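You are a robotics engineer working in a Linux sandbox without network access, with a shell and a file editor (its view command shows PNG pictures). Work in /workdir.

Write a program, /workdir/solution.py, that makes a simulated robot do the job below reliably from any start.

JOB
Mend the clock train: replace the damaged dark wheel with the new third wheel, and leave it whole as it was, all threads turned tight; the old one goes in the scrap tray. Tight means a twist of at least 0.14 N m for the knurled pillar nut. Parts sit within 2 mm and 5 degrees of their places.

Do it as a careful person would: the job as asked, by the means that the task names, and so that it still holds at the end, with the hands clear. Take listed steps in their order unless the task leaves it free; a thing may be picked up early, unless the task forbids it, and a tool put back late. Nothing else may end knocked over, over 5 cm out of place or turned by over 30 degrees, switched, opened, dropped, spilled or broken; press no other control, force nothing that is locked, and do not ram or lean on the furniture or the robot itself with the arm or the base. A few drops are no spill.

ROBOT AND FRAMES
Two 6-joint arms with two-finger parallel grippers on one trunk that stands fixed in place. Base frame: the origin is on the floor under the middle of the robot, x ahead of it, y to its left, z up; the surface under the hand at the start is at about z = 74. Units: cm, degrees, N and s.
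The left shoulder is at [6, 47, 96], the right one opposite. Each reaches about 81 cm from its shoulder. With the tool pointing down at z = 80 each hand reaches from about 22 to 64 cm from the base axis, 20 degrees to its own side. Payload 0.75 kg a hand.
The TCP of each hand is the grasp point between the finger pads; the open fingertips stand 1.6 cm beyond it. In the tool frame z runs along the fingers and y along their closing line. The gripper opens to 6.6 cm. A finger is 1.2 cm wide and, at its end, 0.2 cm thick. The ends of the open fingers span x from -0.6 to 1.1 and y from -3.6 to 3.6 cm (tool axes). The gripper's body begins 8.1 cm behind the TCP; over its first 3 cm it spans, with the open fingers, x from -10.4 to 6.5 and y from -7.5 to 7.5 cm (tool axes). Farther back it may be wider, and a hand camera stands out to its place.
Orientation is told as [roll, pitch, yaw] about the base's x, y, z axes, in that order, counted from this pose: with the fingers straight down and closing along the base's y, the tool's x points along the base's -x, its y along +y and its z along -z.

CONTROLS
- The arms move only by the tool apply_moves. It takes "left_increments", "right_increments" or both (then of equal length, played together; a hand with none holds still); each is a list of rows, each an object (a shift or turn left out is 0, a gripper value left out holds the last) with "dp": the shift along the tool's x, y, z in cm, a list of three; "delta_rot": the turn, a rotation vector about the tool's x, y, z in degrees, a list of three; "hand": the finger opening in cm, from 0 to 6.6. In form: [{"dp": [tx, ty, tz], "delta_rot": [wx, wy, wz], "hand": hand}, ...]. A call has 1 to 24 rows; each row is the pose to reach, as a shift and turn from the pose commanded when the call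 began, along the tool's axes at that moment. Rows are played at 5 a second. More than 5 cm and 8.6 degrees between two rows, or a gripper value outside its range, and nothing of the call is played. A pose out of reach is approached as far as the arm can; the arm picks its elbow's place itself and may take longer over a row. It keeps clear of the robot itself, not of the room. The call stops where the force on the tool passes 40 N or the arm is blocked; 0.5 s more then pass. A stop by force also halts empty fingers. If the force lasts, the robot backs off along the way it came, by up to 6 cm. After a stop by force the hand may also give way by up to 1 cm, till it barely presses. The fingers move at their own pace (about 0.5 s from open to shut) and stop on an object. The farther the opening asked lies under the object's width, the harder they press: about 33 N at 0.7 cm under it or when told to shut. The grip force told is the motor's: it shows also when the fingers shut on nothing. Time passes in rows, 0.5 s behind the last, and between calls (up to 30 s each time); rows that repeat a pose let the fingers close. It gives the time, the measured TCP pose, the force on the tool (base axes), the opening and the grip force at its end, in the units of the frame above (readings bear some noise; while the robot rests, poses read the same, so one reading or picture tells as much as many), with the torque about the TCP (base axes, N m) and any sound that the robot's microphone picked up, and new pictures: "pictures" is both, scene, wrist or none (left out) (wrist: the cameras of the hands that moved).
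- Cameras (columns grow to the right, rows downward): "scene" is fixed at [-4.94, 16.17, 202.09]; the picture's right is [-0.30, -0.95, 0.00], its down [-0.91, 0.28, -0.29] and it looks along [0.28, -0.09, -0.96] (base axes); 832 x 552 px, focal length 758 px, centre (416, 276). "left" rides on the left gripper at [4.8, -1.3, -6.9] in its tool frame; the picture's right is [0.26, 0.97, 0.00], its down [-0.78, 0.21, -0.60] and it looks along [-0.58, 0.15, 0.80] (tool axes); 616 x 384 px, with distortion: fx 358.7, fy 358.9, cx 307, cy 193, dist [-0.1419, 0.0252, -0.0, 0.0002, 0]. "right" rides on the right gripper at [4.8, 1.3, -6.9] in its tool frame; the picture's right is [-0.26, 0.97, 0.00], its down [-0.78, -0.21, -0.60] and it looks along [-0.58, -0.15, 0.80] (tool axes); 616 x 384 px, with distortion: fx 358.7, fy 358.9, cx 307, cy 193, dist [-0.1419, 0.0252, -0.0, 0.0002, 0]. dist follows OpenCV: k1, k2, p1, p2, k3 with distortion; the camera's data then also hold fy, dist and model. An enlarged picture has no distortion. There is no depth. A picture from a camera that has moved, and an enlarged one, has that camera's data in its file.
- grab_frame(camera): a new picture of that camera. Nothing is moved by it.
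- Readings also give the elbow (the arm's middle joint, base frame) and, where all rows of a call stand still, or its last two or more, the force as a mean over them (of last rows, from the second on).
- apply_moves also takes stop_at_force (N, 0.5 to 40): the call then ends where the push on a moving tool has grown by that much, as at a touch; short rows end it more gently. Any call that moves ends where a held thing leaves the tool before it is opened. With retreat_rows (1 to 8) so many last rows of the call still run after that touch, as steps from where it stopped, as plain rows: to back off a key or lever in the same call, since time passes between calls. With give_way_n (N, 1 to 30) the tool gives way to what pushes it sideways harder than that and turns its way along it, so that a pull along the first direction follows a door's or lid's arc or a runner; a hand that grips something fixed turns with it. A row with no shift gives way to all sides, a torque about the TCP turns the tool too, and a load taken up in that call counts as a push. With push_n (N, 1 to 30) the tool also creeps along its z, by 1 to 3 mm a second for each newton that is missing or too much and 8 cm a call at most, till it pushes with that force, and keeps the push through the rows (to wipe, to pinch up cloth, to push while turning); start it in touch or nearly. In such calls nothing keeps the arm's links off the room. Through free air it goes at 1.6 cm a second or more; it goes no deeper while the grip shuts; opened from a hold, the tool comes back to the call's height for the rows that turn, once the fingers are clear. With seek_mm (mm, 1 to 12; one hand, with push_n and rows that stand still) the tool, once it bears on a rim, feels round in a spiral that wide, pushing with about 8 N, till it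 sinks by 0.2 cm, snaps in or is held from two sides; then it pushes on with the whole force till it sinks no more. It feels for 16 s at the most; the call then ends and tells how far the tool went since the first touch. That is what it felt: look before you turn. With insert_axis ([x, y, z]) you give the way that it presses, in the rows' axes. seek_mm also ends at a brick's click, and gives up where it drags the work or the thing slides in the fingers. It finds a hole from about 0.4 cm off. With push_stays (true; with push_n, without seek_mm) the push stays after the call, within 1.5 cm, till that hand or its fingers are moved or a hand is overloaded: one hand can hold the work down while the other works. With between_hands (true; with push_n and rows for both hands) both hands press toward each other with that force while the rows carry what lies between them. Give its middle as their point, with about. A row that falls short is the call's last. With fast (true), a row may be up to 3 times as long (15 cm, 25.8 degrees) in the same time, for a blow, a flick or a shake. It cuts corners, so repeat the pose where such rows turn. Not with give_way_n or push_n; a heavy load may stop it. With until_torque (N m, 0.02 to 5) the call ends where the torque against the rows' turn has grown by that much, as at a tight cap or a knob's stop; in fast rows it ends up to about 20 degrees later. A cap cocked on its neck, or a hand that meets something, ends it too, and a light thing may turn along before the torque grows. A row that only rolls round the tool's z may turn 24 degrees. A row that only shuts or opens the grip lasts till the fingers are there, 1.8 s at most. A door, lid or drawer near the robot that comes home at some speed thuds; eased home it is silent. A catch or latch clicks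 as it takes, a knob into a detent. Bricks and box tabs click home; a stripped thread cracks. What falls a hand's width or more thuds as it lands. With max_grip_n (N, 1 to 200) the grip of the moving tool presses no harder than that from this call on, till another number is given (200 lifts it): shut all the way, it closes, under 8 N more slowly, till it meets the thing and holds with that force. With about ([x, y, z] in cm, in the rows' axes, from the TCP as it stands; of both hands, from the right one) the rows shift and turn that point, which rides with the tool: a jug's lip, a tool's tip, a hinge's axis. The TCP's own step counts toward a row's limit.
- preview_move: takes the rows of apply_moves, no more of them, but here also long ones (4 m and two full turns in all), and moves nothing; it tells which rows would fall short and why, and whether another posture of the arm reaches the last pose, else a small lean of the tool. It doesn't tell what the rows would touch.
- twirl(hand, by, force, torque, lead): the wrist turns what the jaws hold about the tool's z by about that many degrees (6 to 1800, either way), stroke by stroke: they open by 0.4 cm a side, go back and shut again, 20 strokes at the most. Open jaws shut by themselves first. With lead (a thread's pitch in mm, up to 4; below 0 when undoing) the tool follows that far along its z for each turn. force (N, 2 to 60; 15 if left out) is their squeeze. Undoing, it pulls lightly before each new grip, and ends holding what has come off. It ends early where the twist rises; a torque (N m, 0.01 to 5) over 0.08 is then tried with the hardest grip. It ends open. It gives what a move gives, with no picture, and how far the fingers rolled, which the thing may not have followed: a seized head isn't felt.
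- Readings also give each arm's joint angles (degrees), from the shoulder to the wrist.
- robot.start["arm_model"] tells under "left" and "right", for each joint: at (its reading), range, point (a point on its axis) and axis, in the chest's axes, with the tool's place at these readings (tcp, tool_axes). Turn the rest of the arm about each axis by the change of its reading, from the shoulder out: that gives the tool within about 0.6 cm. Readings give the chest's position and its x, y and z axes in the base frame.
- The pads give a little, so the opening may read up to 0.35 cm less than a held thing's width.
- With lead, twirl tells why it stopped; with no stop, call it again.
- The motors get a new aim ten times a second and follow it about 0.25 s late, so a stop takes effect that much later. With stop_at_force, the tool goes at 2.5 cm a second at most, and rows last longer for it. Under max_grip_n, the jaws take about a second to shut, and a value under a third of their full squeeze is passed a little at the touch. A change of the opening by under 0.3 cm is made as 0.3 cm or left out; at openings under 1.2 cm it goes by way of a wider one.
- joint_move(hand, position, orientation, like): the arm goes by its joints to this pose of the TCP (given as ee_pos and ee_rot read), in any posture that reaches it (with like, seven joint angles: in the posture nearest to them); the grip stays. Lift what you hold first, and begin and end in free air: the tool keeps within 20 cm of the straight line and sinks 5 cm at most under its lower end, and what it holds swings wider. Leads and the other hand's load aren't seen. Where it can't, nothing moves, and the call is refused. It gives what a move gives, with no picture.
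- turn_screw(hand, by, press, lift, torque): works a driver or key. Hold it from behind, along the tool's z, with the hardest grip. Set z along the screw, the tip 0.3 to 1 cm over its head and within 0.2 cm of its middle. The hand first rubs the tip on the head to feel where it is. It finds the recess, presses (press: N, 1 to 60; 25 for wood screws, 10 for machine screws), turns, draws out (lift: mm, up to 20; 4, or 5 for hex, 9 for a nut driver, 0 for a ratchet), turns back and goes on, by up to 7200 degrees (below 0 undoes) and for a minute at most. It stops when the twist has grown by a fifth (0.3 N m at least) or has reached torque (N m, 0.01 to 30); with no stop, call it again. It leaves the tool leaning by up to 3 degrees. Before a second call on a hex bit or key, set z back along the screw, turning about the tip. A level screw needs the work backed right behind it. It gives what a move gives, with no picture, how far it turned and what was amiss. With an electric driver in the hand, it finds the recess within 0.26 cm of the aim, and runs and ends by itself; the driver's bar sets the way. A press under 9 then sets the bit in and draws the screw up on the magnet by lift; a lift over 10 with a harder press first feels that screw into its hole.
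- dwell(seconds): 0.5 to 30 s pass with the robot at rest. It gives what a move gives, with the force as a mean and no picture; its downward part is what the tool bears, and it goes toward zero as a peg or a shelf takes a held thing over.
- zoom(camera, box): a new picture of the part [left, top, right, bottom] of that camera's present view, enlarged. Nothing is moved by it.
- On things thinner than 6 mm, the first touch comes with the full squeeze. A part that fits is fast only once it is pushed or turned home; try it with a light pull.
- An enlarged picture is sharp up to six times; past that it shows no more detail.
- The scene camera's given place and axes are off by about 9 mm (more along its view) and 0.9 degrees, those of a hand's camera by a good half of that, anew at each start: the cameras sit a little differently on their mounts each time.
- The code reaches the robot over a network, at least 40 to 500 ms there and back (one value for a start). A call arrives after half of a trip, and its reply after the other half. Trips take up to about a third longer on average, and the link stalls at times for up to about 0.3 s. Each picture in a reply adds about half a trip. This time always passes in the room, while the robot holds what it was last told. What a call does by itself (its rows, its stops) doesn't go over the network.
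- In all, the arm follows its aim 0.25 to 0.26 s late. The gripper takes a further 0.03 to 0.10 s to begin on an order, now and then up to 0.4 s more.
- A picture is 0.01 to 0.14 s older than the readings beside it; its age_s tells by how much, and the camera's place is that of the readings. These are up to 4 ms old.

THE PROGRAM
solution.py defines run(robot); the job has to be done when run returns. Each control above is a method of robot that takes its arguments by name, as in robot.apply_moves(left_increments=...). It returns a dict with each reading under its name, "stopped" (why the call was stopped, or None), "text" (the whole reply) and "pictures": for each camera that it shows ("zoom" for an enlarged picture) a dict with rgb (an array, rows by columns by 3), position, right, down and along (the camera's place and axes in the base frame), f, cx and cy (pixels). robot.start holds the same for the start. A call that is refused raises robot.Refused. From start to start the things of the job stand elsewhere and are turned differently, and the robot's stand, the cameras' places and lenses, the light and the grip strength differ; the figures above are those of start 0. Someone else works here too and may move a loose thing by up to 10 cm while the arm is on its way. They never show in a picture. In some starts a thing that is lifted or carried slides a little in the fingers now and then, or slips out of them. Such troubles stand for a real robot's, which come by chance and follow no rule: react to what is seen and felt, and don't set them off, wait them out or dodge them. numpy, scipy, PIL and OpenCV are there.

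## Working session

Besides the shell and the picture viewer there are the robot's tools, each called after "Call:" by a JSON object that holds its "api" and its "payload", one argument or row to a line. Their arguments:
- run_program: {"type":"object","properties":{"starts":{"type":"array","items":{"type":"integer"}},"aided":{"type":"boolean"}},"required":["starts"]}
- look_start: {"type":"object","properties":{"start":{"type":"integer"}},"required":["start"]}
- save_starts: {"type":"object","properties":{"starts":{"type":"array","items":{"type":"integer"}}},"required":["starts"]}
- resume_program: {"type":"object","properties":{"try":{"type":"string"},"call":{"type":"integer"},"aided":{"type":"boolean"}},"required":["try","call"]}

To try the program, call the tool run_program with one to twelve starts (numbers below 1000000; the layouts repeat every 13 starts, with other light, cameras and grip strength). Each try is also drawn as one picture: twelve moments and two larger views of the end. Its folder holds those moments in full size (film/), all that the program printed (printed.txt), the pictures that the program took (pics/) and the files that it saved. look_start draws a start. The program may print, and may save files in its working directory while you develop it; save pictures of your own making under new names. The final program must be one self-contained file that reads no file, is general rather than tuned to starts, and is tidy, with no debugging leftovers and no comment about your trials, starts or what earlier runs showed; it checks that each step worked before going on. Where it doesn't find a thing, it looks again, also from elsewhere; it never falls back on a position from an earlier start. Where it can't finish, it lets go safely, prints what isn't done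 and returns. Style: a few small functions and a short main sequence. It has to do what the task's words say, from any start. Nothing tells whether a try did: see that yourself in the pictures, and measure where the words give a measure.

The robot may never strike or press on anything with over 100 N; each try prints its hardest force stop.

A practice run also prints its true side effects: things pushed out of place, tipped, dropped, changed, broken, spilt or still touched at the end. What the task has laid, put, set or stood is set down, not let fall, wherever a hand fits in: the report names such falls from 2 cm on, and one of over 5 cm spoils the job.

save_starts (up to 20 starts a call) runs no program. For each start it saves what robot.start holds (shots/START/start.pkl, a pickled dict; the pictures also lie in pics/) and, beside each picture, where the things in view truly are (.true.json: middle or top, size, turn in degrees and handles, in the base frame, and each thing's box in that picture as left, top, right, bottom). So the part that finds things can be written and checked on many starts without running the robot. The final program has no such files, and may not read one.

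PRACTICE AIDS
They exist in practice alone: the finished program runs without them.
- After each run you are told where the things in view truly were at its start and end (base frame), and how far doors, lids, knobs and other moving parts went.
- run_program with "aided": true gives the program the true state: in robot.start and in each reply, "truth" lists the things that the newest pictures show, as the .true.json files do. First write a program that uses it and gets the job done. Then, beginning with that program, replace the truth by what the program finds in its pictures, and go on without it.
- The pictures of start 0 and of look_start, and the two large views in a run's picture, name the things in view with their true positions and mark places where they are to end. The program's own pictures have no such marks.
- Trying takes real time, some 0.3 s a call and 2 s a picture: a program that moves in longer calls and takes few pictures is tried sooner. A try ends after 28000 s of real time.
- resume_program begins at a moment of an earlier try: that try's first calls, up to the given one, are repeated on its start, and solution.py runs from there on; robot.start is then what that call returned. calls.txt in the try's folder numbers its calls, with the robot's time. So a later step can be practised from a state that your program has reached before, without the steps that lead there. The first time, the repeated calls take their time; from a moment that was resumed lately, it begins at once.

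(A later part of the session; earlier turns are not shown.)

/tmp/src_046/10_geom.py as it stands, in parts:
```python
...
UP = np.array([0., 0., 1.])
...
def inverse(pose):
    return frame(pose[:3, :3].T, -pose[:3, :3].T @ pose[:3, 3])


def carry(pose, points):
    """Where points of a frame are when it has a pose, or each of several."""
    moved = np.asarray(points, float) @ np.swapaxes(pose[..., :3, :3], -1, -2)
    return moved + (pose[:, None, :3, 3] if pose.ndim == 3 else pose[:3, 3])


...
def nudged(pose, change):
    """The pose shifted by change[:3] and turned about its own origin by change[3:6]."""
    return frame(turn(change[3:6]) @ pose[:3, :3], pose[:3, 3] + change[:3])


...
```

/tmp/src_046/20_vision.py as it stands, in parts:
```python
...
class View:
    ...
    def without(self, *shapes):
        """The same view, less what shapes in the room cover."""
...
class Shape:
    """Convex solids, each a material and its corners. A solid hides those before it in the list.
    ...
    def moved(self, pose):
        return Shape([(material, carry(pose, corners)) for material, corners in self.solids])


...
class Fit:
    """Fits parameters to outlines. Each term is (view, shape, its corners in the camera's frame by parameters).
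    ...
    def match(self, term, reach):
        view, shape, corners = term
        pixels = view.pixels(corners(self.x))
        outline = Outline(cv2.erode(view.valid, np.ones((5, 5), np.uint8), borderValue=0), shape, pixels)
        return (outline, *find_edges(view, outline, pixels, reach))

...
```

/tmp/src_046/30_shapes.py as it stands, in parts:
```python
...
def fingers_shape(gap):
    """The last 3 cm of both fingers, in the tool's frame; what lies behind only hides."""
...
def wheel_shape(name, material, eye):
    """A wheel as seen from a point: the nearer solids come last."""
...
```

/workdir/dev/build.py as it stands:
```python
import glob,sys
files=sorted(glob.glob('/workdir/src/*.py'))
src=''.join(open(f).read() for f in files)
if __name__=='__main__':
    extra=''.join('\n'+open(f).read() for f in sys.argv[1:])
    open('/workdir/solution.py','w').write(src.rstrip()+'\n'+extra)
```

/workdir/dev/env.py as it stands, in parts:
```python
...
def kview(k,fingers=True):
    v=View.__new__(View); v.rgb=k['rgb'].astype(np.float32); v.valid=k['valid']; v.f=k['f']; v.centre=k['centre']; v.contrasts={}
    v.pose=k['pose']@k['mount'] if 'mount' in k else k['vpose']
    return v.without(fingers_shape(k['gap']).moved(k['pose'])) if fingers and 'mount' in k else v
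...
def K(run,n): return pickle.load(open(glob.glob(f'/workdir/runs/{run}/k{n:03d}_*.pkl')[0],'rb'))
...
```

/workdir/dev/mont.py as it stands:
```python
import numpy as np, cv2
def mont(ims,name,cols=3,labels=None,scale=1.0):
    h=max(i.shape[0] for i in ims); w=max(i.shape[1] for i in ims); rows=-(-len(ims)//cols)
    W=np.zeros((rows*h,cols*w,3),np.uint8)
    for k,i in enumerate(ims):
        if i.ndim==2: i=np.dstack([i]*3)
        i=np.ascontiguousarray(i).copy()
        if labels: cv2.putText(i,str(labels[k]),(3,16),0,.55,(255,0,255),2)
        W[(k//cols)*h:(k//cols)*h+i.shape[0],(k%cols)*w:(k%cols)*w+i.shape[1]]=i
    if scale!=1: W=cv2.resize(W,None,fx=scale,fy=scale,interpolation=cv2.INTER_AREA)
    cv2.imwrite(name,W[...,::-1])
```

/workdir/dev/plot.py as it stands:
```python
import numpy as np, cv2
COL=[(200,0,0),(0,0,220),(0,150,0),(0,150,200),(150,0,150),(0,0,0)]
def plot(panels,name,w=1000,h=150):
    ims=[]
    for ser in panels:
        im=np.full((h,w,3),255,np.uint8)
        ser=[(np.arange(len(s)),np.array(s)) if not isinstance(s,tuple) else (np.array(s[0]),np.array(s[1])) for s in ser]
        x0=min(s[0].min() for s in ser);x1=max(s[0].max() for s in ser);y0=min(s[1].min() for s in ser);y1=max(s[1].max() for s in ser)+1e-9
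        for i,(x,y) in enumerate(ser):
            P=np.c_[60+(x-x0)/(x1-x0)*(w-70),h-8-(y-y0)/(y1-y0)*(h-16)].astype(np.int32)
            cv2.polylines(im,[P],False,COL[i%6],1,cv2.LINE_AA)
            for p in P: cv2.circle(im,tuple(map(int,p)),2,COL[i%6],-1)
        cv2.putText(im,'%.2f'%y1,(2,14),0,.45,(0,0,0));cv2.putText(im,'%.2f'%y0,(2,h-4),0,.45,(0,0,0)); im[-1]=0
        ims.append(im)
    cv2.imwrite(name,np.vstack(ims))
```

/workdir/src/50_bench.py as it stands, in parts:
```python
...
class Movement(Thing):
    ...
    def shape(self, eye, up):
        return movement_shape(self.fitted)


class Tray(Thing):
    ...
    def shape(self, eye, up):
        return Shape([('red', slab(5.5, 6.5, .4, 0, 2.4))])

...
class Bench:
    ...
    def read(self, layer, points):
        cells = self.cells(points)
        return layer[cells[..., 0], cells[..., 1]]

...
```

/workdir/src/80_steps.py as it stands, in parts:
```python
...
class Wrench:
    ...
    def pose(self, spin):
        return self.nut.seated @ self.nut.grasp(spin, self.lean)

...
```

```bash
cd /workdir; cat src/60_workshop.py; cat dev/env.py; cat dev/t_common.py; cat dev/first.py
```

```text
# ---------------------------------------------------------------- finding things and moving about

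class Workshop:
    """Both hands, the things on the table, and the ways to look and to move. One hand works at a time."""
    SEARCH_PLACES = [(x, y) for x in (32, 54) for y in (-24, 0, 24)]

    def __init__(self, robot):
        self.robot, self.busy, self.parts = robot, None, []
        self.eye, self.camera_fix, self.gains = robot.start['pictures']['scene']['position'], np.eye(4), np.ones(3)
        self.hands = [Hand(robot, side) for side in ('right', 'left')]
        self.movement, self.tray = Movement(), Tray()

    def survey(self):
        """Finds the movement, the tray and the free mat, and lets each hand learn where it truly is."""
        for hand in self.hands:
            hand.jump(hand.home)
        view = self.overview()
        self.gains = view.balance()
        self.bench = Bench(view, spun(90, (*np.mean(self.SEARCH_PLACES, 0), TABLE)))
        seen = self.search(self.movement)
        self.movement.pose = spun(bearing(seen[:3, 0]), (*seen[:2, 3], TABLE))
        self.camera_fix = self.movement.pose @ inverse(seen)
        self.tray.pose = self.search(self.tray)
        view = self.overview()
        self.bench, self.first_picture = Bench(view.without(*self.others()), self.movement.pose), view.rgb
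        self.hands = [hand for hand in self.hands[::-1] if self.calibrate(hand)]
        if not self.hands:
            raise Failed('no hand camera shows the movement')

    def viewpoints(self, hand, target):
        """The poses from which a hand's camera sees a point from afar."""
        point = hand.mount[:3, 3] + 28 * hand.mount[:3, :3] @ unit([0, -.1, 1])
        poses = [tool_pose(target, bearing(target - hand.chain.shoulder) + yaw, lean, point)
                 for lean in (-8, 4, 16) for yaw in (-15, 15, -40, 40)]
        relief = self.relief()
        return [pose for pose in poses if relief.allows(hand, pose, FULL_GAP, 5, 25)]

    def calibrate(self, hand):
        """Looks at the movement, if need be from several places; tells whether it was made out."""
        for pose in self.viewpoints(hand, carry(self.movement.pose, UP * 4))[:4]:
            self.travel(hand, pose)
            view = hand.picture()
            hand.gains = hand.gains * view.balance()
            if hand.find_mount(view) and hand.sight(view, self.movement.bulk):
                self.check_direction(view)
                return True
        return False

    def check_direction(self, view):
        """Turns the movement's frame round if the bridge's jewels lie the other way."""
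        rings = np.vstack([circle(.3, NUT_SEAT, x) for x in ARBORS.values()])
        self.movement.pose = max((self.movement.pose @ spun(half) for half in (0, 180)),
                                 key=lambda pose: view.share(carry(pose, rings), 'no brass'))

    def loose_parts(self):
        return [part for part in self.parts if not part.fitted and all(hand.part is not part for hand in self.hands)]

    def others(self, thing=None):
        """The shapes of all that stands on the table, but for one thing and what the hands hold."""
        self.movement.fitted = {part.key for part in self.parts if part.fitted} if self.parts else self.movement.fitted
        things = [self.movement, self.tray] + self.loose_parts()
        shapes = [each.bulk for each in things if each is not thing and each.pose is not None]
        if thing in self.parts and thing.fitted:
            shapes[0] = movement_shape(self.movement.fitted - {thing.key}).moved(self.movement.pose)
        return shapes

    def relief(self, thing=None, spare=0):
        return Relief(self.bench, self.others(thing), spare)

    def scene_view(self, reply):
        view = View(next(iter(reply['pictures'].values())), self.gains)
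        view.pose = self.camera_fix @ view.pose
        return view

    def clear_view(self):
        """Parks the hands. An arm that would then hide much of the table from the scene camera swings inward."""
        table = lattice((24, -30, TABLE), (62, 30, TABLE), 3)
        for hand in self.hands:
            poses = [swung(hand.home, hand.chain.shoulder, -UP * yaw * np.sign(hand.home[1, 3])) for yaw in (0, 35, 50, 65)]
            best = np.argmin(np.array([hand.hides(pose, self.eye, table) for pose in poses]) + [0, .2, .22, .24])
            if best:
                if np.linalg.norm((hand.pose - poses[best])[:3, 3]) > 5:
                    self.park()
                    self.busy = hand
                    hand.follow([hand.joints_for(poses[best])])
                return
        self.park()

    def overview(self):
        self.clear_view()
        return self.scene_view(self.robot.grab_frame(camera='scene'))

    def close_up(self, overview, place, radius=14):
        self.clear_view()
        size = np.array(overview.valid.shape[::-1])
        half = np.minimum(size / size[1] * radius * overview.f / np.linalg.norm(place - overview.pose[:3, 3]), size / 2)
        middle = np.clip(overview.project(place), half, size - half)
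        return self.scene_view(self.robot.zoom(camera='scene', box=np.r_[middle - half, middle + half].astype(int).tolist()))

    def hand_view(self, place):
        """A picture of a place on the table from the nearest hand that gets to see it, or None."""
        for hand in sorted(self.hands, key=lambda hand: abs(hand.home[1, 3] - place[1])):
            for pose in self.viewpoints(hand, np.r_[place[:2], TABLE]):
                self.travel(hand, pose, FULL_GAP)
                return hand.unhidden(hand.picture())
        return None

    def masked(self, view, thing):
        """A view less the things that could be taken for the given one."""
        solids = [solid for shape in self.others(thing) for solid in shape.solids if solid[0] not in ('wood', 'red')]
        return view.without(Shape(solids)) if solids else view

    def spot(self, view, thing, place, reach):
        """The pose of a thing that a view shows within reach of a place, or None."""
        spread = [1, 1, 1.2, 1, 1, 6] if thing is self.movement else [.8, .8, .6, *thing.wobble]
        view = self.masked(view, thing)
        fit = locate(view, thing.shape, thing.guesses(place), reach, spread)
        enough = fit.support > .5 and fit.count * max(fit.support + .3, 1) > thing.least_edges
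        pose = thing.borne_out(view, fit.pose) if enough else None
        if pose is None or thing is self.movement:
            return pose
        return self.grounded(thing, pose, thing.middle(pose) - view.pose[:3, 3])

    def grounded(self, thing, pose, way):
        """The pose slid along a line till the thing rests on the table, in the tray or, if it fell, on a block."""
        place = thing.middle(pose)
        in_tray = thing is not self.tray and self.tray.holds(place)
        ground = TABLE + (self.tray.floor if in_tray else thing.astray * self.bench.read(self.bench.tops, place))
        return shifted(pose, way * (ground - carry(pose, thing.feet)[:, 2].min()) / way[2])

    def outlooks(self, thing):
        """The scene camera's view, then the hands' from place to place; each with its places and a closer look.

        What has gone astray is only sought where the scene has changed.
        """
        overview = self.overview()
        if thing.astray:
            change = np.abs(cv2.blur(np.log((overview.rgb + 20) / (self.first_picture + 20)), (3, 3))).max(2)
            overview.valid *= cv2.dilate(np.uint8(change > .25), np.ones((19, 19), np.uint8))
        yield overview, self.SEARCH_PLACES, lambda place: self.close_up(overview, place)
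        for place in self.SEARCH_PLACES:
            view = self.hand_view(place)
            if view:
                yield view, [place], lambda near: self.hand_view(near) or view

    def search(self, thing):
        """Looks for a thing all over the table, and gives its pose."""
        for view, places, closer in self.outlooks(thing):
            guesses, tried = [pose for place in places for poses in thing.guesses(place) for pose in poses], []
            for pose in candidates(self.masked(view, thing), thing.shape, guesses, 13):
                place = thing.middle(pose)
                if len(tried) < len(places) + 1 and all(np.linalg.norm(place - other) > 3 for other in tried):
                    tried.append(place)
                    found = self.spot(closer(place), thing, place, 3)
                    if found is not None:
                        return found
        raise Failed(f'the {thing.name} is nowhere to be seen')

    def search_movement(self, wheel):
        """Looks from several sides for a wheel that lies among the others; gives its pose, or None."""
        views = [self.close_up(self.overview(), wheel.middle(wheel.seat))]
        for hand in self.hands:
            for pose in self.viewpoints(hand, wheel.middle(wheel.seat))[2:4]:
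                self.travel(hand, pose, FULL_GAP)
                views.append(hand.unhidden(self.look(hand)))
        views = [view.without(*(part.bulk for part in self.loose_parts() if part is not wheel)) for view in views]
        pose, clarity = wheel.lodged_pose(views, carry(self.movement.pose, lattice((-13, -7.5, 1), (13, 7.5, 9), .3)))
        return pose if clarity > (.55 if wheel.standing_pose(views)[1] > .65 else .3) else None

    def review(self, things):
        """Finds things anew, in case they were moved. One that does not show keeps its last place."""
        view = self.overview()
        for thing in things:
            place = thing.middle(thing.pose)
            seen = self.spot(self.close_up(view, place), thing, place, 4)
            with contextlib.suppress(Failed):
                thing.pose = self.search(thing) if seen is None else seen

    def look(self, hand):
        """A picture of a hand's camera; the hand's place is corrected by what it shows of the movement."""
        view = hand.picture()
        hand.sight(view, self.others()[0])
        return view

    def raised(self, hand, pose, height):
        """The pose lifted till fingers and load are at a height, and drawn in as far as the arm's length demands."""
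        pose = shifted(pose, UP * max(0, height - carry(pose, hand.lowest_points()).min(0)[2]))
        for _ in range(12):
            joints = hand.joints_for(pose)
            if joints is not None and joints[2] > 14:
                break
            pose = shifted(pose, .6 * unit((hand.chain.shoulder - pose[:3, 3]) * [1, 1, 0]))
        return pose

    def lift(self, hand, by):
        hand.line(self.raised(hand, shifted(hand.pose, UP * by), TABLE), speed=1.5)

    def travel(self, hand, goal, gap=None):
        """Takes a hand to a pose: up, over whatever lies between, and down. To a near one it may go straight."""
        if self.busy is not hand:
            self.park()
        self.busy, relief = hand, self.relief()
        for height in [TABLE] * int(np.linalg.norm((goal - hand.pose)[:3, 3]) < 4) + [86, 91, 97, 103]:
            first, second = (self.raised(hand, pose, height) for pose in (hand.pose, goal))
            up, top = hand.straight(hand.pose, first, hand.joints), hand.joints_for(second)
            down = None if top is None else hand.straight(second, goal, top)
            if up and down and relief.passable(hand, up[-1], top):
                return hand.follow(up + [top] + down, gap=gap)
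        raise Failed(f'the {hand.side} hand finds no free way')

    def come_over(self, hand, part, goal, gap=None):
        """Takes a hand over a part's place. Leaning over a stud, its camera sees little, so it first looks from farther back."""
        back = shifted(goal, goal[:3, 2] * [-18, -18, 0] + UP)
        on_stud = isinstance(part, Nut) and (part.fitted or hand.part is part)
        if on_stud and angle(goal[:3, 2], -UP) > 10 and self.relief().allows(hand, back, hand.gap):
            self.travel(hand, back, gap)
            self.look(hand)
        self.travel(hand, goal, gap)

    def park(self):
        """Takes the hand that is at work out of the way."""
        if self.busy:
            self.travel(self.busy, self.busy.home)
            self.busy = None
import sys,pickle,json,glob,time
sys.path.insert(0,'/workdir/dev')
import build
exec(compile(build.src,'sol','exec'))
from mont import mont
from plot import plot
np.set_printoptions(precision=2,suppress=True,linewidth=200)
def draw(fit,k=0,z=1,crop=0):
    view,shape,corners=fit.terms[k]; o,e,s=fit.matches[k]
    im=cv2.resize(view.rgb.astype(np.uint8),None,fx=z,fy=z,interpolation=cv2.INTER_CUBIC); at=o.at(view.pixels(corners(fit.x)))
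    m=np.abs(np.sum((at-e)*o.normal,1))
    for p,ss,mm in zip(at,s,m):
        cv2.circle(im,tuple(np.round(((p+.5)*z-.5)*8).astype(int).tolist()),10,(0,255,0) if ss>.5 and mm<1.5 else (255,0,0) if ss>.5 else (0,80,255),-1,cv2.LINE_AA,3)
    if crop and len(at): im=cv2.getRectSubPix(im,(crop,crop),tuple(((at.min(0)+at.max(0))/2*z).tolist()))
    return im
def wire(view,shape,z=1,im=None):
    if im is None: im=cv2.resize(view.rgb.astype(np.uint8),None,fx=z,fy=z,interpolation=cv2.INTER_CUBIC)
    for m,c in shape.solids:
        h=cv2.convexHull((((view.project(c)+.5)*z-.5).clip(-5000,5000)*8).astype(np.int32)); cv2.polylines(im,[h],True,(0,255,255),1,cv2.LINE_AA,3)
    return im
def rpose(r,h): return frame(Rotation.from_euler('xyz',r[h+'_ee_rot'],degrees=True).as_matrix()@TOOL_DOWN,r[h+'_ee_pos'])
def kview(k,fingers=True):
    v=View.__new__(View); v.rgb=k['rgb'].astype(np.float32); v.valid=k['valid']; v.f=k['f']; v.centre=k['centre']; v.contrasts={}
    v.pose=k['pose']@k['mount'] if 'mount' in k else k['vpose']
    return v.without(fingers_shape(k['gap']).moved(k['pose'])) if fingers and 'mount' in k else v
def shot(s):
    st=pickle.load(open(f'/workdir/shots/{s}/start.pkl','rb')); T=json.load(open(f'/workdir/shots/{s}/pics/000_scene.true.json'))['things']
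    b=[t for t in T if t['name']=='train bridge'][0]; return st,T,spun(b['yaw'],b['centre'][:2]+[74])
def K(run,n): return pickle.load(open(glob.glob(f'/workdir/runs/{run}/k{n:03d}_*.pkl')[0],'rb'))
def kv(k):
    v=View.__new__(View); v.rgb=k['rgb'].astype(np.float32); v.valid=k['valid']; v.f=k['f']; v.centre=k['centre']; v.contrasts={}; v.pose=k['vpose']; return v
def savepng(ims,name,cols=2,size=None):
    size=size or ims[0].shape[1::-1]; ims=[cv2.resize(np.asarray(i).astype(np.uint8),size,interpolation=cv2.INTER_AREA) for i in ims]
    while len(ims)%cols: ims.append(np.zeros_like(ims[0]))
    cv2.imwrite('/tmp/'+name+'.png',np.vstack([np.hstack(ims[i:i+cols]) for i in range(0,len(ims),cols)])[...,::-1])
def loadck(path):
    class U(pickle.Unpickler):
        def persistent_load(s, i): return None if i in('robot','none') else globals()[i[4:]]
    return U(open('/workdir/runs/' + path + '.ck', 'rb')).load()[1]
def plays(d):
    out=[]
    with open(f'/workdir/runs/{d}/plays.pkl','rb') as f:
        try:
            while 1: out.append(pickle.load(f))
        except EOFError: return out
import pickle, time
np.set_printoptions(precision=2, suppress=True, linewidth=200)
class Count:
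    def __init__(s, robot, n=0): s.__dict__.update(r=robot, n=n, start=robot.start, Refused=robot.Refused, last=robot.start, truth={})
    def __getattr__(s, k):
        f = getattr(s.r, k)
        def g(**kw):
            s.n += 1; r = f(**kw)
            if 'time' in r: s.last = r
            if 'pictures' in r and r['pictures']: s.truth = r.get('truth', [])
            x = [l for l in r['text'].split('\n') if not l.startswith(('left', 'right', 'chest', 'time'))]
            if 'first touch: ' in r['text']: s.went = eval(r['text'].split('first touch: ')[1].split(']')[0] + ']')
            if x and k not in ('grab_frame', 'zoom'): print('   >>', ' | '.join(x).replace('; the commanded pose is now the measured one', '')[:200])
            return r
        return g
class Pk(pickle.Pickler):
    def persistent_id(s, o):
        if isinstance(o, Count): return 'robot'
        if isinstance(o, (Fit, View)): return 'none'
        if isinstance(o, type) and o.__name__ in globals() and globals()[o.__name__] is o and o.__module__ == Hand.__module__: return 'cls:' + o.__name__
def checkpoint(robot, name, obj):
    with open(name + '.ck', 'wb') as f: Pk(f).dump((robot.n, obj))
    print('CHECKPOINT', name, 'call', robot.n, 't', robot.last['time'])
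def restore(robot, path):
    class U(pickle.Unpickler):
        def persistent_load(s, i): return robot if i == 'robot' else None if i == 'none' else globals()[i[4:]]
    robot.n, obj = U(open('/workdir/runs/' + path + '.ck', 'rb')).load()
    for o in [obj] + obj.hands: o.__dict__.setdefault('gains', np.ones(3))
    return obj
KEEP = [0]
def keep(tag, view, **k):
    KEEP[0] += 1
    pickle.dump(dict(tag=tag, rgb=view.rgb.clip(0, 255).astype(np.uint8), valid=view.valid, f=view.f, centre=view.centre, vpose=view.pose, **k), open('k%03d_%s.pkl' % (KEEP[0], tag), 'wb'))
    return KEEP[0]
def tr(robot, *names): return [(*t['centre'], t['yaw'], t['tilt']) for t in robot.truth if any(n in t['name'] for n in names) and 'centre' in t]
def trp(h, part):
    T = tr(h.robot, *short(part)); c = part.middle(h.pose @ h.hold); W = h.robot.W if 'W' in h.robot.__dict__ else None
    if not T or W is None: return ''
    t = min(T, key=lambda t: np.linalg.norm(carry(W, t[:3]) - c)); return 'err(tool) %s tilt %s' % (h.pose[:3, :3].T @ (carry(W, t[:3]) - c), t[4])
def short(p): return {'new': ['third'], 'damaged': ['damaged'], 'escape': ['escape'], 'train': ['bridge'], 'centre': ['centre']}.get(p.name.split()[0], ['nut'])
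def wrapm(owner, name):
    def deco(w):
        f = getattr(owner, name) if not isinstance(owner, dict) else owner[name]
        def g(*a, **k): return w(f, *a, **k)
        if isinstance(owner, dict): owner[name] = g
        else: setattr(owner, name, g)
    return deco
FITS = []
@wrapm(Fit, '__init__')
def _(f, s, *a, **k): f(s, *a, **k); FITS.append(s); del FITS[:-8]
@wrapm(Hand, 'sight')
def _(f, h, view, shape):
    FITS.clear(); before = h.pose; ok = f(h, view, shape); fit = max(FITS, key=lambda e: e.merit)
    n = keep('look', view, side=h.side, pose=h.pose, mount=h.mount, gap=h.gap, hold=h.hold, part=h.part and h.part.name, solids=shape.solids, truth=h.robot.truth)
    print('  sight k%d' % n, h.side[0], 't', h.robot.last['time'], ok, difference(h.pose, before), 'sup %.2f n %d' % (fit.support, fit.count), 'sd', np.sqrt(np.diag(fit.doubt))[:3]); return ok
@wrapm(Hand, 'find_mount')
def _(f, h, views):
    FITS.clear(); before = h.mount; ok = f(h, views); print('  mount', h.side, ok, difference(h.mount, before), 'sup %.2f' % max(e.support for e in FITS)); return ok
@wrapm(Hand, 'gauge')
def _(f, h, view, *a):
    FITS.clear(); before = h.hold; ok = f(h, view, *a); fit = max(FITS, key=lambda e: e.merit) if FITS else None; P = h.pose @ h.hold
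    print('  gauge', ok, difference(h.hold, before), 'at', h.hold[:3, 3], 'sup %.2f n %d' % (fit.support, fit.count) if fit else '', 'tilt %.1f' % angle(P[:3, 2], UP), trp(h, h.part)); return ok
LOCATED = [None]
@wrapm(globals(), 'locate')
def _(f, *a): LOCATED[0] = f(*a); return LOCATED[0]
@wrapm(Workshop, 'spot')
def _(f, w, view, thing, place, *a):
    FITS.clear(); t = time.process_time(); pose = f(w, view, thing, place, *a); fit = LOCATED[0]
    n = keep('spot', view, name=thing.name, place=place, fitpose=fit.pose, others=[s.solids for s in w.others(thing)], truth=w.robot.truth)
    print('  spot k%d' % n, thing.name, pose is not None, thing.middle(fit.pose), 'az %.0f tilt %.0f' % (bearing(fit.pose[:3, 2 if 'wheel' in thing.name else 0]), angle(fit.pose[:3, 2], UP)), 'sup %.2f n %d cpu %.1f' % (fit.support, fit.count, time.process_time() - t)); return pose
def state(h, tag, G=None, P=FINGERTIP):
    print(tag, 't', h.robot.last['time'], carry(h.pose, P) - (0 if G is None else carry(G, P)), 'gap', h.gap, h.squeeze, 'F', h.force, 'T', h.torque)
@wrapm(globals(), 'peck')
def _(f, w, h, seat):
    r = f(w, h, seat); v = h.picture(); n = keep('peck', v, side=h.side, pose=h.pose, mount=h.mount, gap=h.gap, hold=h.hold, part=h.part.name, seat=seat, truth=h.robot.truth)
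    print(' PECK k%d' % n, 'aim', carry(inverse(h.part.seat), seat[:3, 3]), 'is', carry(inverse(h.part.seat), (h.pose @ h.hold)[:3, 3]), 'rise %.2f' % r, trp(h, h.part)); return r
@wrapm(Hand, 'settle')
def _(f, h, goal, point=FINGERTIP, *a, **k):
    t = h.robot.last['time']; r = f(h, goal, point, *a, **k); print('  settle', r, carry(h.pose, point) - carry(goal, point), difference(h.pose, goal)[3:], 'dt %.1f' % (h.robot.last['time'] - t)); return r
@wrapm(Wrench, 'stroke')
def _(f, s, *a, **k):
    h = s.hand; off = s.offset()
    try: return f(s, *a, **k)
    finally: print('   stroke t', h.robot.last['time'], 'undone %.2f J3 %.0f' % (s.nut.undone, h.joints[2]), off, s.offset(), 'F', h.force, 'Tz', h.torque[2], h.gap, h.squeeze, getattr(h, 'felt', ''))
@wrapm(Wrench, 'comes_off')
def _(f, s):
    b = s.hand.pose; log = []; line = s.hand.line
    def spy(*a, **k): line(*a, **k); log.append('%.2f/%.0fN' % (carry(s.hand.pose - b, FINGERTIP)[2], s.hand.force[2]))
    s.hand.line = spy
    try: r = f(s)
    finally: del s.hand.line
    print('   pull', r, log); return r
@wrapm(Wrench, 'start_over')
def _(f, s): print('   START OVER', s.offset(), s.hand.gap); f(s)
@wrapm(Wrench, 'tighten')
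def _(f, s, twist):
    near = lambda: (s.hand.picture(), min(tr(s.hand.robot, 'nut') or [(0, 0)], key=lambda t: np.linalg.norm(t[:2] - s.nut.seat[:2, 3])))[1]
    b = near(); r = f(s, twist); print('   tighten', r, '%.2f' % twist, 'T', s.hand.torque, 'axial %.2f' % (s.hand.torque @ -s.hand.pose[:3, 2]), b, near()); return r
@wrapm(globals(), 'persist')
def _(f, w, step, part):
    print('==', step.__name__, part.name, 't', w.robot.last['time'], time.strftime('%H:%M')); f(w, step, part); checkpoint(w.robot, '%s%d' % (step.__name__, w.parts.index(part)), w)
@wrapm(globals(), 'fetch')
def _(f, w, part):
    h = w.busy if w.busy and w.busy.part is part else f(w, part); checkpoint(w.robot, 'held%d' % w.parts.index(part), w); return h
main = run
def go_on(robot, path, steps):
    w = restore(robot, path)
    for step, i in steps: persist(w, step, w.parts[i])
    w.park()
FITS_ALL = [(fit, i) for i in (5, 3, 2, 1, 0)]
@wrapm(Hand, 'feel')
def _(f, h, point, place):
    b = h.pose; m = (place - carry(b, point)) @ b[:3, 1]; f(h, point, place); h.felt = '%.2f>%.2f' % (m, (place - carry(h.pose, point)) @ b[:3, 1])
@wrapm(Hand, 'play')
def _(f, h, aims, *a, **k):
    if 'seek_mm' not in k: return f(h, aims, *a, **k)
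    out = unit((h.part.seat[:3, 3] - h.chain.shoulder) * [1, 1, 0]); B = np.array([out, np.cross(UP, out), UP])
    where = lambda: B @ (h.pose @ h.hold - h.part.seat)[:3, 3]
    print(' SEEK from', where(), 'F', h.force, 'lag', (h.aim - h.joints)[:3]); t = h.robot.last['time']; h.robot.went = None
    r = f(h, aims, *a, **k); h.robot.grab_frame(camera=h.side)
    print('   touch', where() - B @ h.robot.went if h.robot.went else None, 'end', where(), 'dt %.1f' % (h.robot.last['time'] - t), 'stopped', not r, 'F', h.force, trp(h, h.part)); return r
@wrapm(Hand, 'stay')
def _(f, h):
    p, t = h.pose, h.robot.last['time']; f(h); print('   stay', difference(h.pose, p)[:3], 'dt %.1f' % (h.robot.last['time'] - t), 'F', h.force)

@wrapm(Wheel, 'standing_pose')
def _(f, s, view):
    p = f(s, view); print('  stands', s.name, '%.1f' % angle(p[0][:3, 2], UP), '%.2f' % p[1]); return p
@wrapm(globals(), 'straighten')
def _(f, w, wheel):
    tl = lambda: [(t['name'][:3], t['tilt']) for t in w.robot.truth if 'wheel' in t['name'] and t.get('tilt')]
    print(' STRAIGHTEN', wheel.name, '%.1f' % angle(wheel.pose[:3, 2], UP), tl(), 't', w.robot.last['time']); f(w, wheel); print('   done t', w.robot.last['time'])
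@wrapm(Wheel, 'lodged_pose')
def _(f, s, views, room):
    ns = [keep('lodge', v, name=s.name, seat=s.seat, truth=SHOP[0].robot.truth) for v in views]; p = f(s, views, room)
    print(' LODGED', ns, s.name, (s.middle(p[0]), 'tilt %.0f score %.2f' % (angle(p[0][:3, 2], UP), p[1])), [(carry(SHOP[0].robot.W, t[:3]), t[4]) for t in tr(SHOP[0].robot, *short(s))]); return p
SHOP = [None]
@wrapm(Workshop, 'search_movement')
def _(f, w, wheel): SHOP[0] = w; return f(w, wheel)
def logged(test):
    def run(robot):
        import traceback, sys
        with open('log.txt', 'w', buffering=1) as f, contextlib.redirect_stdout(f):
            try: test(Count(robot))
            except Exception: traceback.print_exc(file=f); print('CRASH')
        print(*[l[:150] for l in open('log.txt') if l.startswith(('CRASH', 'Stopped', 'Trying', 'LOST'))])
    return run
@wrapm(globals(), 'list_parts')
def _(f, w):
    b = [t for t in w.robot.start.get('truth', []) if t['name'] == 'train bridge']
    if b: w.robot.W = w.movement.pose @ inverse(spun(b[0]['yaw'], (*b[0]['centre'][:2], 74)))
    return f(w)
@wrapm(globals(), 'resting_pose')
def _(f, w, h, part, grasp, holds, spare):
    t = time.process_time(); p = f(w, h, part, grasp, holds, spare)
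    print('  rest', h.side[0], 'spare', spare, None if p is None else part.middle(p), '' if p is None else 'tool tilt %.0f slack %.1f' % (angle((p @ grasp)[:3, 2], -UP), h.chain.slack(p @ grasp)), 'cpu %.1f' % (time.process_time() - t)); return p
PLAYS = []
@wrapm(Hand, 'play')
def _(f, h, aims, *a, **k):
    import sys
    names = []; fr = sys._getframe()
    while fr:
        if fr.f_code.co_name not in ('g', '_', 'play', 'follow'): names.append(fr.f_code.co_name)
        fr = fr.f_back
    rec = dict(side=h.side, t=h.robot.last['time'], aim0=h.aim, q0=h.joints, aims=np.array(aims), lag=h.lag.copy(), p0=h.pose, F0=h.force, part=h.part and h.part.name, gap=a[0] if a else k.get('gap'), opts=list(k), who=names[:3], hold=h.hold)
    try: return f(h, aims, *a, **k)
    finally:
        rec.update(aim1=h.aim, q1=h.joints, p1=h.pose, F1=h.force, T1=h.torque, stopped=h.reply.get('stopped'), t1=h.robot.last['time'])
        with open('plays.pkl', 'ab') as out: pickle.dump(rec, out)
import glob,re,sys,numpy as np
np.set_printoptions(precision=2,suppress=True,linewidth=160)
rows=[]
for f in sorted(glob.glob('/workdir/runs/%s_start*/log.txt'%sys.argv[1])):
    step=None; S=[]; G=[]; first=False
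    for l in open(f):
        if l.startswith('=='): step=l.split()[2]
        if l.startswith('CHECKPOINT held'): first=True
        m=re.match(r'  sight k(\d+) (\w) t \S+ (\w+) .* sup (\S+) n (\d+)',l)
        if m: S.append((int(m[5])*(m[3]=='True'),m[1],m[2]))
        m=re.match(r'  gauge (\w+) .* sup (\S+) n (\d+)',l)
        if m: G.append(int(m[3])*(m[1]=='True'))
        m=re.match(r' PECK k(\d+).*rise (\S+) err\(tool\) \[(.*?)\]',l)
        if m and first and step in('new','escape'):
            first=False; rows.append((S[-1][0],S[-2][0],G[-1],G[-2],float(m[2]),*map(float,m[3].split()),f[14:-8]+'/'+S[-1][1]+S[-1][2]+' '+step))
A=np.array([r[:8] for r in rows])
for lo,hi in((0,60),(60,90),(90,130),(130,180),(180,999)):
    a=A[(A[:,0]>=lo)&(A[:,0]<hi)]
    if len(a): print('n',lo,hi,len(a),'miss',np.sum(a[:,4]>.3),'rms',np.sqrt(np.mean(a[:,5:]**2,0)),'mean',a[:,5:].mean(0),'n before',np.median(a[:,1]))
for r in rows:
    if r[4]>.3: print(r[:4],r[4],np.array(r[5:8]),r[8])
```

```bash
cd /workdir; python3 dev/first.py '0[345][0136]'; grep -n "sight\|gauge\|PECK\|==" runs/051_start149/log.txt | sed -n '60,100p' | cut -c1-200
```

```text
n 0 60 31 miss 12 rms [0.25 0.07 0.14] mean [ 0.18  0.   -0.02] n before 0.0
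n 60 90 22 miss 6 rms [0.17 0.04 0.2 ] mean [0.13 0.01 0.04] n before 54.0
n 90 130 27 miss 5 rms [0.14 0.04 0.14] mean [0.12 0.   0.04] n before 72.0
n 130 180 29 miss 4 rms [0.1  0.03 0.18] mean [ 0.08 -0.    0.15] n before 139.0
n 180 999 1 miss 1 rms [0.04 0.01 0.23] mean [0.04 0.01 0.23] n before 128.0
(80, 100, 0, 65) 0.66 [ 0.05 -0.03  0.05] 030_start33/44r escape
(164, 144, 0, 115) 0.74 [-0.   -0.05  0.27] 030_start35/40r new
(106, 72, 0, 65) 0.69 [ 0.1  -0.04  0.05] 030_start35/48r escape
(75, 24, 0, 123) 0.61 [ 0.06 -0.01  0.09] 030_start36/52r new
(30, 0, 0, 66) 0.67 [ 0.07 -0.01  0.03] 030_start37/47l escape
(23, 0, 0, 63) 0.72 [0.07 0.06 0.1 ] 030_start39/61l escape
(104, 36, 0, 73) 0.6 [ 0.13 -0.01 -0.09] 031_start34/50r escape
(188, 128, 0, 101) 0.82 [0.04 0.01 0.23] 031_start41/46r new
(142, 130, 0, 118) 0.77 [-0.    0.05  0.19] 031_start46/38r new
(74, 29, 0, 0) 0.68 [-0.13 -0.01  0.2 ] 043_start61/44r escape
(106, 185, 0, 133) 0.82 [ 0.04 -0.04  0.23] 043_start63/41l new
(46, 0, 0, 0) 0.71 [ 0.06 -0.06  0.09] 043_start65/55l escape
(31, 69, 0, 78) 0.74 [ 0.03 -0.05  0.15] 043_start66/43l escape
(80, 154, 0, 127) 0.67 [0.39 0.02 0.54] 043_start69/37l new
(32, 0, 0, 45) 0.68 [ 0.09 -0.13  0.03] 046_start143/70r escape
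(103, 27, 57, 110) 0.53 [ 0.32 -0.01 -0.29] 046_start146/44r escape
(54, 0, 49, 109) 0.68 [ 0.57  0.17 -0.26] 051_start149/57r escape
(48, 0, 48, 112) 0.76 [ 0.58  0.13 -0.2 ] 051_start149/97r escape
(51, 0, 55, 107) 0.68 [ 0.56  0.17 -0.26] 051_start149/124r escape
(48, 0, 0, 108) 0.35 [ 0.48 -0.03  0.09] 051_start149/164r escape
(53, 0, 53, 108) 0.79 [ 0.57  0.11 -0.15] 051_start149/210r escape
(171, 31, 72, 118) 0.85 [0.07 0.04 0.25] 051_start152/48r new
(153, 126, 54, 111) 0.56 [ 0.19 -0.05 -0.14] 051_start152/64r escape
(78, 0, 62, 111) 0.53 [ 0.31  0.   -0.29] 051_start154/43r escape
(71, 0, 59, 85) 0.55 [ 0.36 -0.05 -0.29] 051_start155/62r escape
(56, 0, 0, 110) 0.7 [ 0.29  0.03 -0.05] 051_start156/51l new
(0, 0, 46, 67) 0.36 [ 0.24  0.   -0.42] 051_start156/105l escape
(104, 115, 0, 106) 0.71 [ 0.08 -0.01  0.2 ] 051_start518/43l new
180:  gauge True [-0.19 -0.    0.32  0.11 -2.87 -0.03] at [ 2.9  -0.04  6.43] sup 0.34 n 49 tilt 3.3 err(tool) [ 0.53  0.15 -0.23] tilt 2
182: PECK k58 aim [ 0. -0.  0.] is [-0.21  0.17  0.68] rise 0.68 err(tool) [ 0.57  0.17 -0.26] tilt 2
183:  sight k59 r t 461.7 True [ 0.01  0.    0.02  0.04 -0.02 -0.01] sup 0.81 n 55 sd [0.11 0.03 0.08]
184:  gauge True [ 0.02 -0.03  0.06  0.15  0.68 -0.18] at [ 2.92 -0.07  6.48] sup 0.36 n 53 tilt 0.5 err(tool) [ 0.6   0.16 -0.27] tilt 2
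186: PECK k60 aim [ 0.01 -0.06  0.08] is [-0.24  0.13  0.64] rise 0.56 err(tool) [ 0.61  0.15 -0.34] tilt 1
187:  sight k61 r t 470.9 True [-0.01 -0.02  0.    0.   -0.   -0.01] sup 0.68 n 49 sd [0.11 0.03 0.08]
188:  gauge True [ 0.    0.01 -0.   -0.1   0.02 -0.04] at [ 2.93 -0.06  6.48] sup 0.37 n 54 tilt 0.4 err(tool) [ 0.58  0.15 -0.29] tilt 2
190: PECK k62 aim [-0.02  0.05  0.08] is [-0.38  0.25  0.65] rise 0.57 err(tool) [ 0.63  0.14 -0.34] tilt 2
191:  sight k63 r t 483.2 True [ 0.01  0.02  0.01  0.   -0.02 -0.  ] sup 0.75 n 54 sd [0.1  0.03 0.08]
192:  gauge True [ 0.16 -0.02 -0.14  0.23  1.72 -0.07] at [ 3.09 -0.08  6.34] sup 0.38 n 58 tilt 1.5 err(tool) [ 0.59  0.2  -0.25] tilt 2
194: PECK k64 aim [ 0.04 -0.18  0.08] is [-0.17 -0.15  0.73] rise 0.65 err(tool) [ 0.6   0.11 -0.25] tilt 1
195:  sight k65 r t 491.5 True [-0.01 -0.01 -0.01  0.04  0.   -0.02] sup 0.79 n 54 sd [0.11 0.03 0.07]
196:  gauge True [-0.02  0.02  0.06 -0.12 -0.    0.15] at [ 3.06 -0.07  6.39] sup 0.36 n 53 tilt 0.5 err(tool) [ 0.64  0.12 -0.29] tilt 2
198: PECK k66 aim [-0.11 -0.1   0.08] is [-0.15  0.07  0.67] rise 0.59 err(tool) [ 0.64  0.22 -0.34] tilt 2
199:  sight k67 r t 500.1 True [-0.01 -0.01 -0.01 -0.03 -0.   -0.02] sup 0.83 n 53 sd [0.11 0.03 0.07]
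200:  gauge True [ 0.08  0.01 -0.08 -0.06  0.82 -0.05] at [ 3.14 -0.05  6.31] sup 0.36 n 53 tilt 0.7 err(tool) [ 0.53  0.13 -0.31] tilt 2
202: PECK k68 aim [ 0.12 -0.03  0.08] is [-0.06  0.14  0.7 ] rise 0.62 err(tool) [ 0.61  0.22 -0.31] tilt 1
203:  sight k69 r t 509.4 True [-0.01 -0.01 -0.    0.03  0.01  0.01] sup 0.64 n 48 sd [0.11 0.03 0.07]
204:  gauge True [ 0.1   0.01 -0.09 -0.01  0.78 -0.23] at [ 3.24 -0.05  6.23] sup 0.38 n 56 tilt 0.6 err(tool) [ 0.57  0.14 -0.2 ] tilt 1
206: PECK k70 aim [-0.15  0.12  0.08] is [-0.36  0.23  0.74] rise 0.66 err(tool) [ 0.48  0.17 -0.18] tilt 0
207:  sight k71 r t 516.4 True [ 0.    0.03 -0.    0.02 -0.01  0.01] sup 0.81 n 52 sd [0.11 0.03 0.07]
208:  gauge True [ 0.02 -0.01 -0.03  0.05  0.1  -0.18] at [ 3.26 -0.06  6.19] sup 0.38 n 57 tilt 0.1 err(tool) [ 0.53  0.16 -0.16] tilt 1
210: PECK k72 aim [ 0.16 -0.25  0.08] is [-0.1  -0.02  0.76] rise 0.68 err(tool) [ 0.62  0.08 -0.25] tilt 1
211:  sight k73 r t 527.1 True [-0.   -0.    0.01  0.04  0.    0.02] sup 0.71 n 49 sd [0.11 0.03 0.07]
212:  gauge True [ 0.05 -0.06  0.02  0.38  1.06 -0.24] at [ 3.31 -0.12  6.22] sup 0.43 n 64 tilt 1.0 err(tool) [ 0.64  0.13 -0.25] tilt 2
214: PECK k74 aim [0.05 0.17 0.08] is [-0.22  0.41  0.73] rise 0.65 err(tool) [ 0.6   0.16 -0.3 ] tilt 2
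215:  sight k75 r t 539.1 True [-0.01 -0.02 -0.   -0.02  0.   -0.02] sup 0.72 n 51 sd [0.11 0.03 0.07]
216:  gauge True [ 0.06 -0.03 -0.03  0.18  1.05 -0.18] at [ 3.37 -0.15  6.19] sup 0.48 n 72 tilt 1.0 err(tool) [ 0.6   0.14 -0.33] tilt 2
218: PECK k76 aim [-0.03 -0.3   0.08] is [-0.3   0.02  0.73] rise 0.65 err(tool) [ 0.67  0.21 -0.36] tilt 2
221:  sight k77 r t 555.9 True [ 0.03  0.07  0.01 -0.2   0.02 -0.08] sup 0.90 n 206 sd [0.03 0.05 0.08]
222:  sight k78 r t 567.5 True [ 0.   -0.03  0.01  0.04 -0.03  0.08] sup 0.79 n 168 sd [0.04 0.05 0.08]
227:  sight k80 r t 577.4 True [ 0.03 -0.01 -0.13 -0.46  0.01 -0.09] sup 1.00 n 192 sd [0.06 0.12 0.03]
239:  sight k81 r t 599.5 True [ 0.06  0.01  0.03  0.02 -0.18 -0.17] sup 0.63 n 34 sd [0.09 0.15 0.13]
242:  sight k83 r t 611.0 False [-0.07  0.    0.03  0.06  0.13  0.16] sup 0.00 n 0 sd [0.16 0.15 0.15]
243:  gauge False [0. 0. 0. 0. 0. 0.] at [-4.99  0.    3.02] sup 0.54 n 7 tilt 69.8 err(tool) [-0.27  0.11  0.06] tilt 68
246:  sight k84 r t 612.9 False [-0.    0.    0.    0.    0.    0.01] sup 0.00 n 0 sd [0.34 0.35 0.34]
247:  sight k85 r t 622.3 False [-0.  0.  0.  0.  0.  0.] sup 0.00 n 0 sd [0.16 0.15 0.15]
260:  sight k87 r t 625.7 True [ 0.03 -0.04 -0.05 -0.21 -0.09  0.02] sup 0.94 n 57 sd [0.1  0.13 0.12]
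263:  sight k89 r t 635.2 False [-0.01  0.01  0.02  0.07  0.03  0.  ] sup 0.00 n 0 sd [0.15 0.15 0.15]
264:  gauge False [0. 0. 0. 0. 0. 0.] at [-5.13  0.    2.62] sup 0.75 n 3 tilt 70.3 err(tool) [-0.32  0.11  0.18] tilt 68
267:  sight k90 r t 637.0 False [-0.    0.    0.    0.02  0.01  0.  ] sup 0.00 n 0 sd [0.15 0.15 0.15]
```

```bash
cd /workdir; cat > dev/ms.py <<'E'
exec(open('/workdir/dev/env.py').read())
import re
from multiprocessing import Pool
jobs=[]
for f in sorted(glob.glob('/workdir/runs/0[45][136]_start*/log.txt')):
    if f[14:17] not in('043','046','051'): continue
    step=None; seen=0
    for l in open(f):
        if l.startswith('=='): step=l.split()[1:3]; seen=0
        m=re.match(r'  sight k(\d+) (\w) t \S+ (\w+) \[(.*?)\] sup (\S+) n (\d+)',l)
        if m and int(m[6])<130 and m[3]=='True' and seen<12: jobs.append((f[14:-8],int(m[1]),step)); seen+=1
def one(j):
    k=K(j[0],j[1]); v=kview(k,False); pose=k['pose']; shape=Shape(k['solids']); hid=fingers_shape(k['gap'])
    if k['part']:
        if 'wheel' not in k['part']: return None
        key='escape' if 'escape' in k['part'] else 'third'
        hid=hid+wheel_shape(key,'bright',carry(inverse(k['hold']),k['mount'][:3,3])).moved(k['hold'])
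    else: return None
    seen=v.without(hid.moved(pose))
    terms=[(seen,shape,lambda x: carry(inverse(nudged(pose,x)@k['mount']),shape.points))]
    sp=[.25,.25,.25,.8,.8,.8]; cam=(pose@k['mount'])[:3,:3]
    starts=[np.zeros(6)]+[np.r_[cam[:,a]*s,0,0,0] for a in(0,1) for s in(-.35,.35)]
    F=[Fit(terms,sp,s,(8,5,3,3)) for s in starts]
    b=int(np.argmax([f.merit for f in F]))
    c=carry(k['hold'],UP*0); d=lambda f: carry(nudged(pose,f.x),c)-carry(pose,c)
    return j,b,F[0].support,F[0].count,F[b].support,F[b].count,d(F[0]),d(F[b])
with Pool(2) as p: R=[r for r in p.map(one,jobs) if r]
pickle.dump(R,open('/tmp/ms.pkl','wb'))
print(len(R))
for r in R:
    if r[1] and np.linalg.norm(r[7]-r[6])>.1: print(r[0],r[1],'%.2f %d > %.2f %d'%r[2:6],r[6],r[7])
E
time python3 dev/ms.py | cut -c1-170 | head -70
```

```text
239
('043_start61', 50, ['fit', 'escape']) 4 0.76 70 > 0.81 84 [0.01 0.   0.04] [-0.12  0.14  0.36]
('043_start61', 54, ['fit', 'escape']) 4 0.73 68 > 0.82 84 [ 0.01 -0.    0.03] [-0.11  0.12  0.33]
('043_start67', 51, ['fit', 'escape']) 4 0.72 76 > 0.69 79 [-0.01  0.02  0.01] [-0.08  0.14  0.23]
('046_start143', 70, ['fit', 'escape']) 4 0.73 32 > 0.72 32 [-0.01  0.01  0.03] [0.08 0.04 0.27]
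('046_start143', 72, ['fit', 'escape']) 4 0.79 34 > 0.80 35 [-0.02  0.    0.03] [0.1  0.04 0.28]
('051_start141', 27, ['scrap', 'damaged']) 2 0.62 64 > 0.63 65 [-0.03  0.04 -0.08] [ 0.07 -0.07  0.17]
('051_start141', 28, ['scrap', 'damaged']) 2 0.79 100 > 0.88 112 [-0.11  0.19 -0.41] [ 0.08 -0.16  0.39]
('051_start149', 57, ['fit', 'escape']) 3 0.75 53 > 0.91 61 [-0.06  0.03  0.09] [-0.22 -0.03 -0.22]
('051_start149', 59, ['fit', 'escape']) 3 0.80 53 > 0.89 59 [-0.01  0.02  0.05] [-0.23 -0.01 -0.19]
('051_start149', 61, ['fit', 'escape']) 3 0.68 50 > 0.91 63 [-0.05  0.02  0.07] [-0.26 -0.01 -0.21]
('051_start149', 63, ['fit', 'escape']) 3 0.75 53 > 0.90 58 [-0.02  0.02  0.05] [-0.26 -0.   -0.16]
('051_start149', 65, ['fit', 'escape']) 3 0.79 54 > 0.91 59 [-0.06  0.03  0.07] [-0.27 -0.02 -0.21]
('051_start149', 67, ['fit', 'escape']) 3 0.83 54 > 0.90 54 [-0.06  0.02  0.05] [-0.27 -0.01 -0.18]
('051_start149', 69, ['fit', 'escape']) 3 0.64 47 > 0.91 60 [-0.07  0.03  0.07] [-0.27 -0.02 -0.22]
('051_start149', 71, ['fit', 'escape']) 3 0.81 52 > 0.90 55 [-0.07  0.02  0.06] [-0.28 -0.01 -0.19]
('051_start149', 73, ['fit', 'escape']) 3 0.69 50 > 0.91 59 [-0.07  0.03  0.08] [-0.29 -0.01 -0.2 ]
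real	0m12.958s
user	0m22.535s
sys	0m0.403s
```

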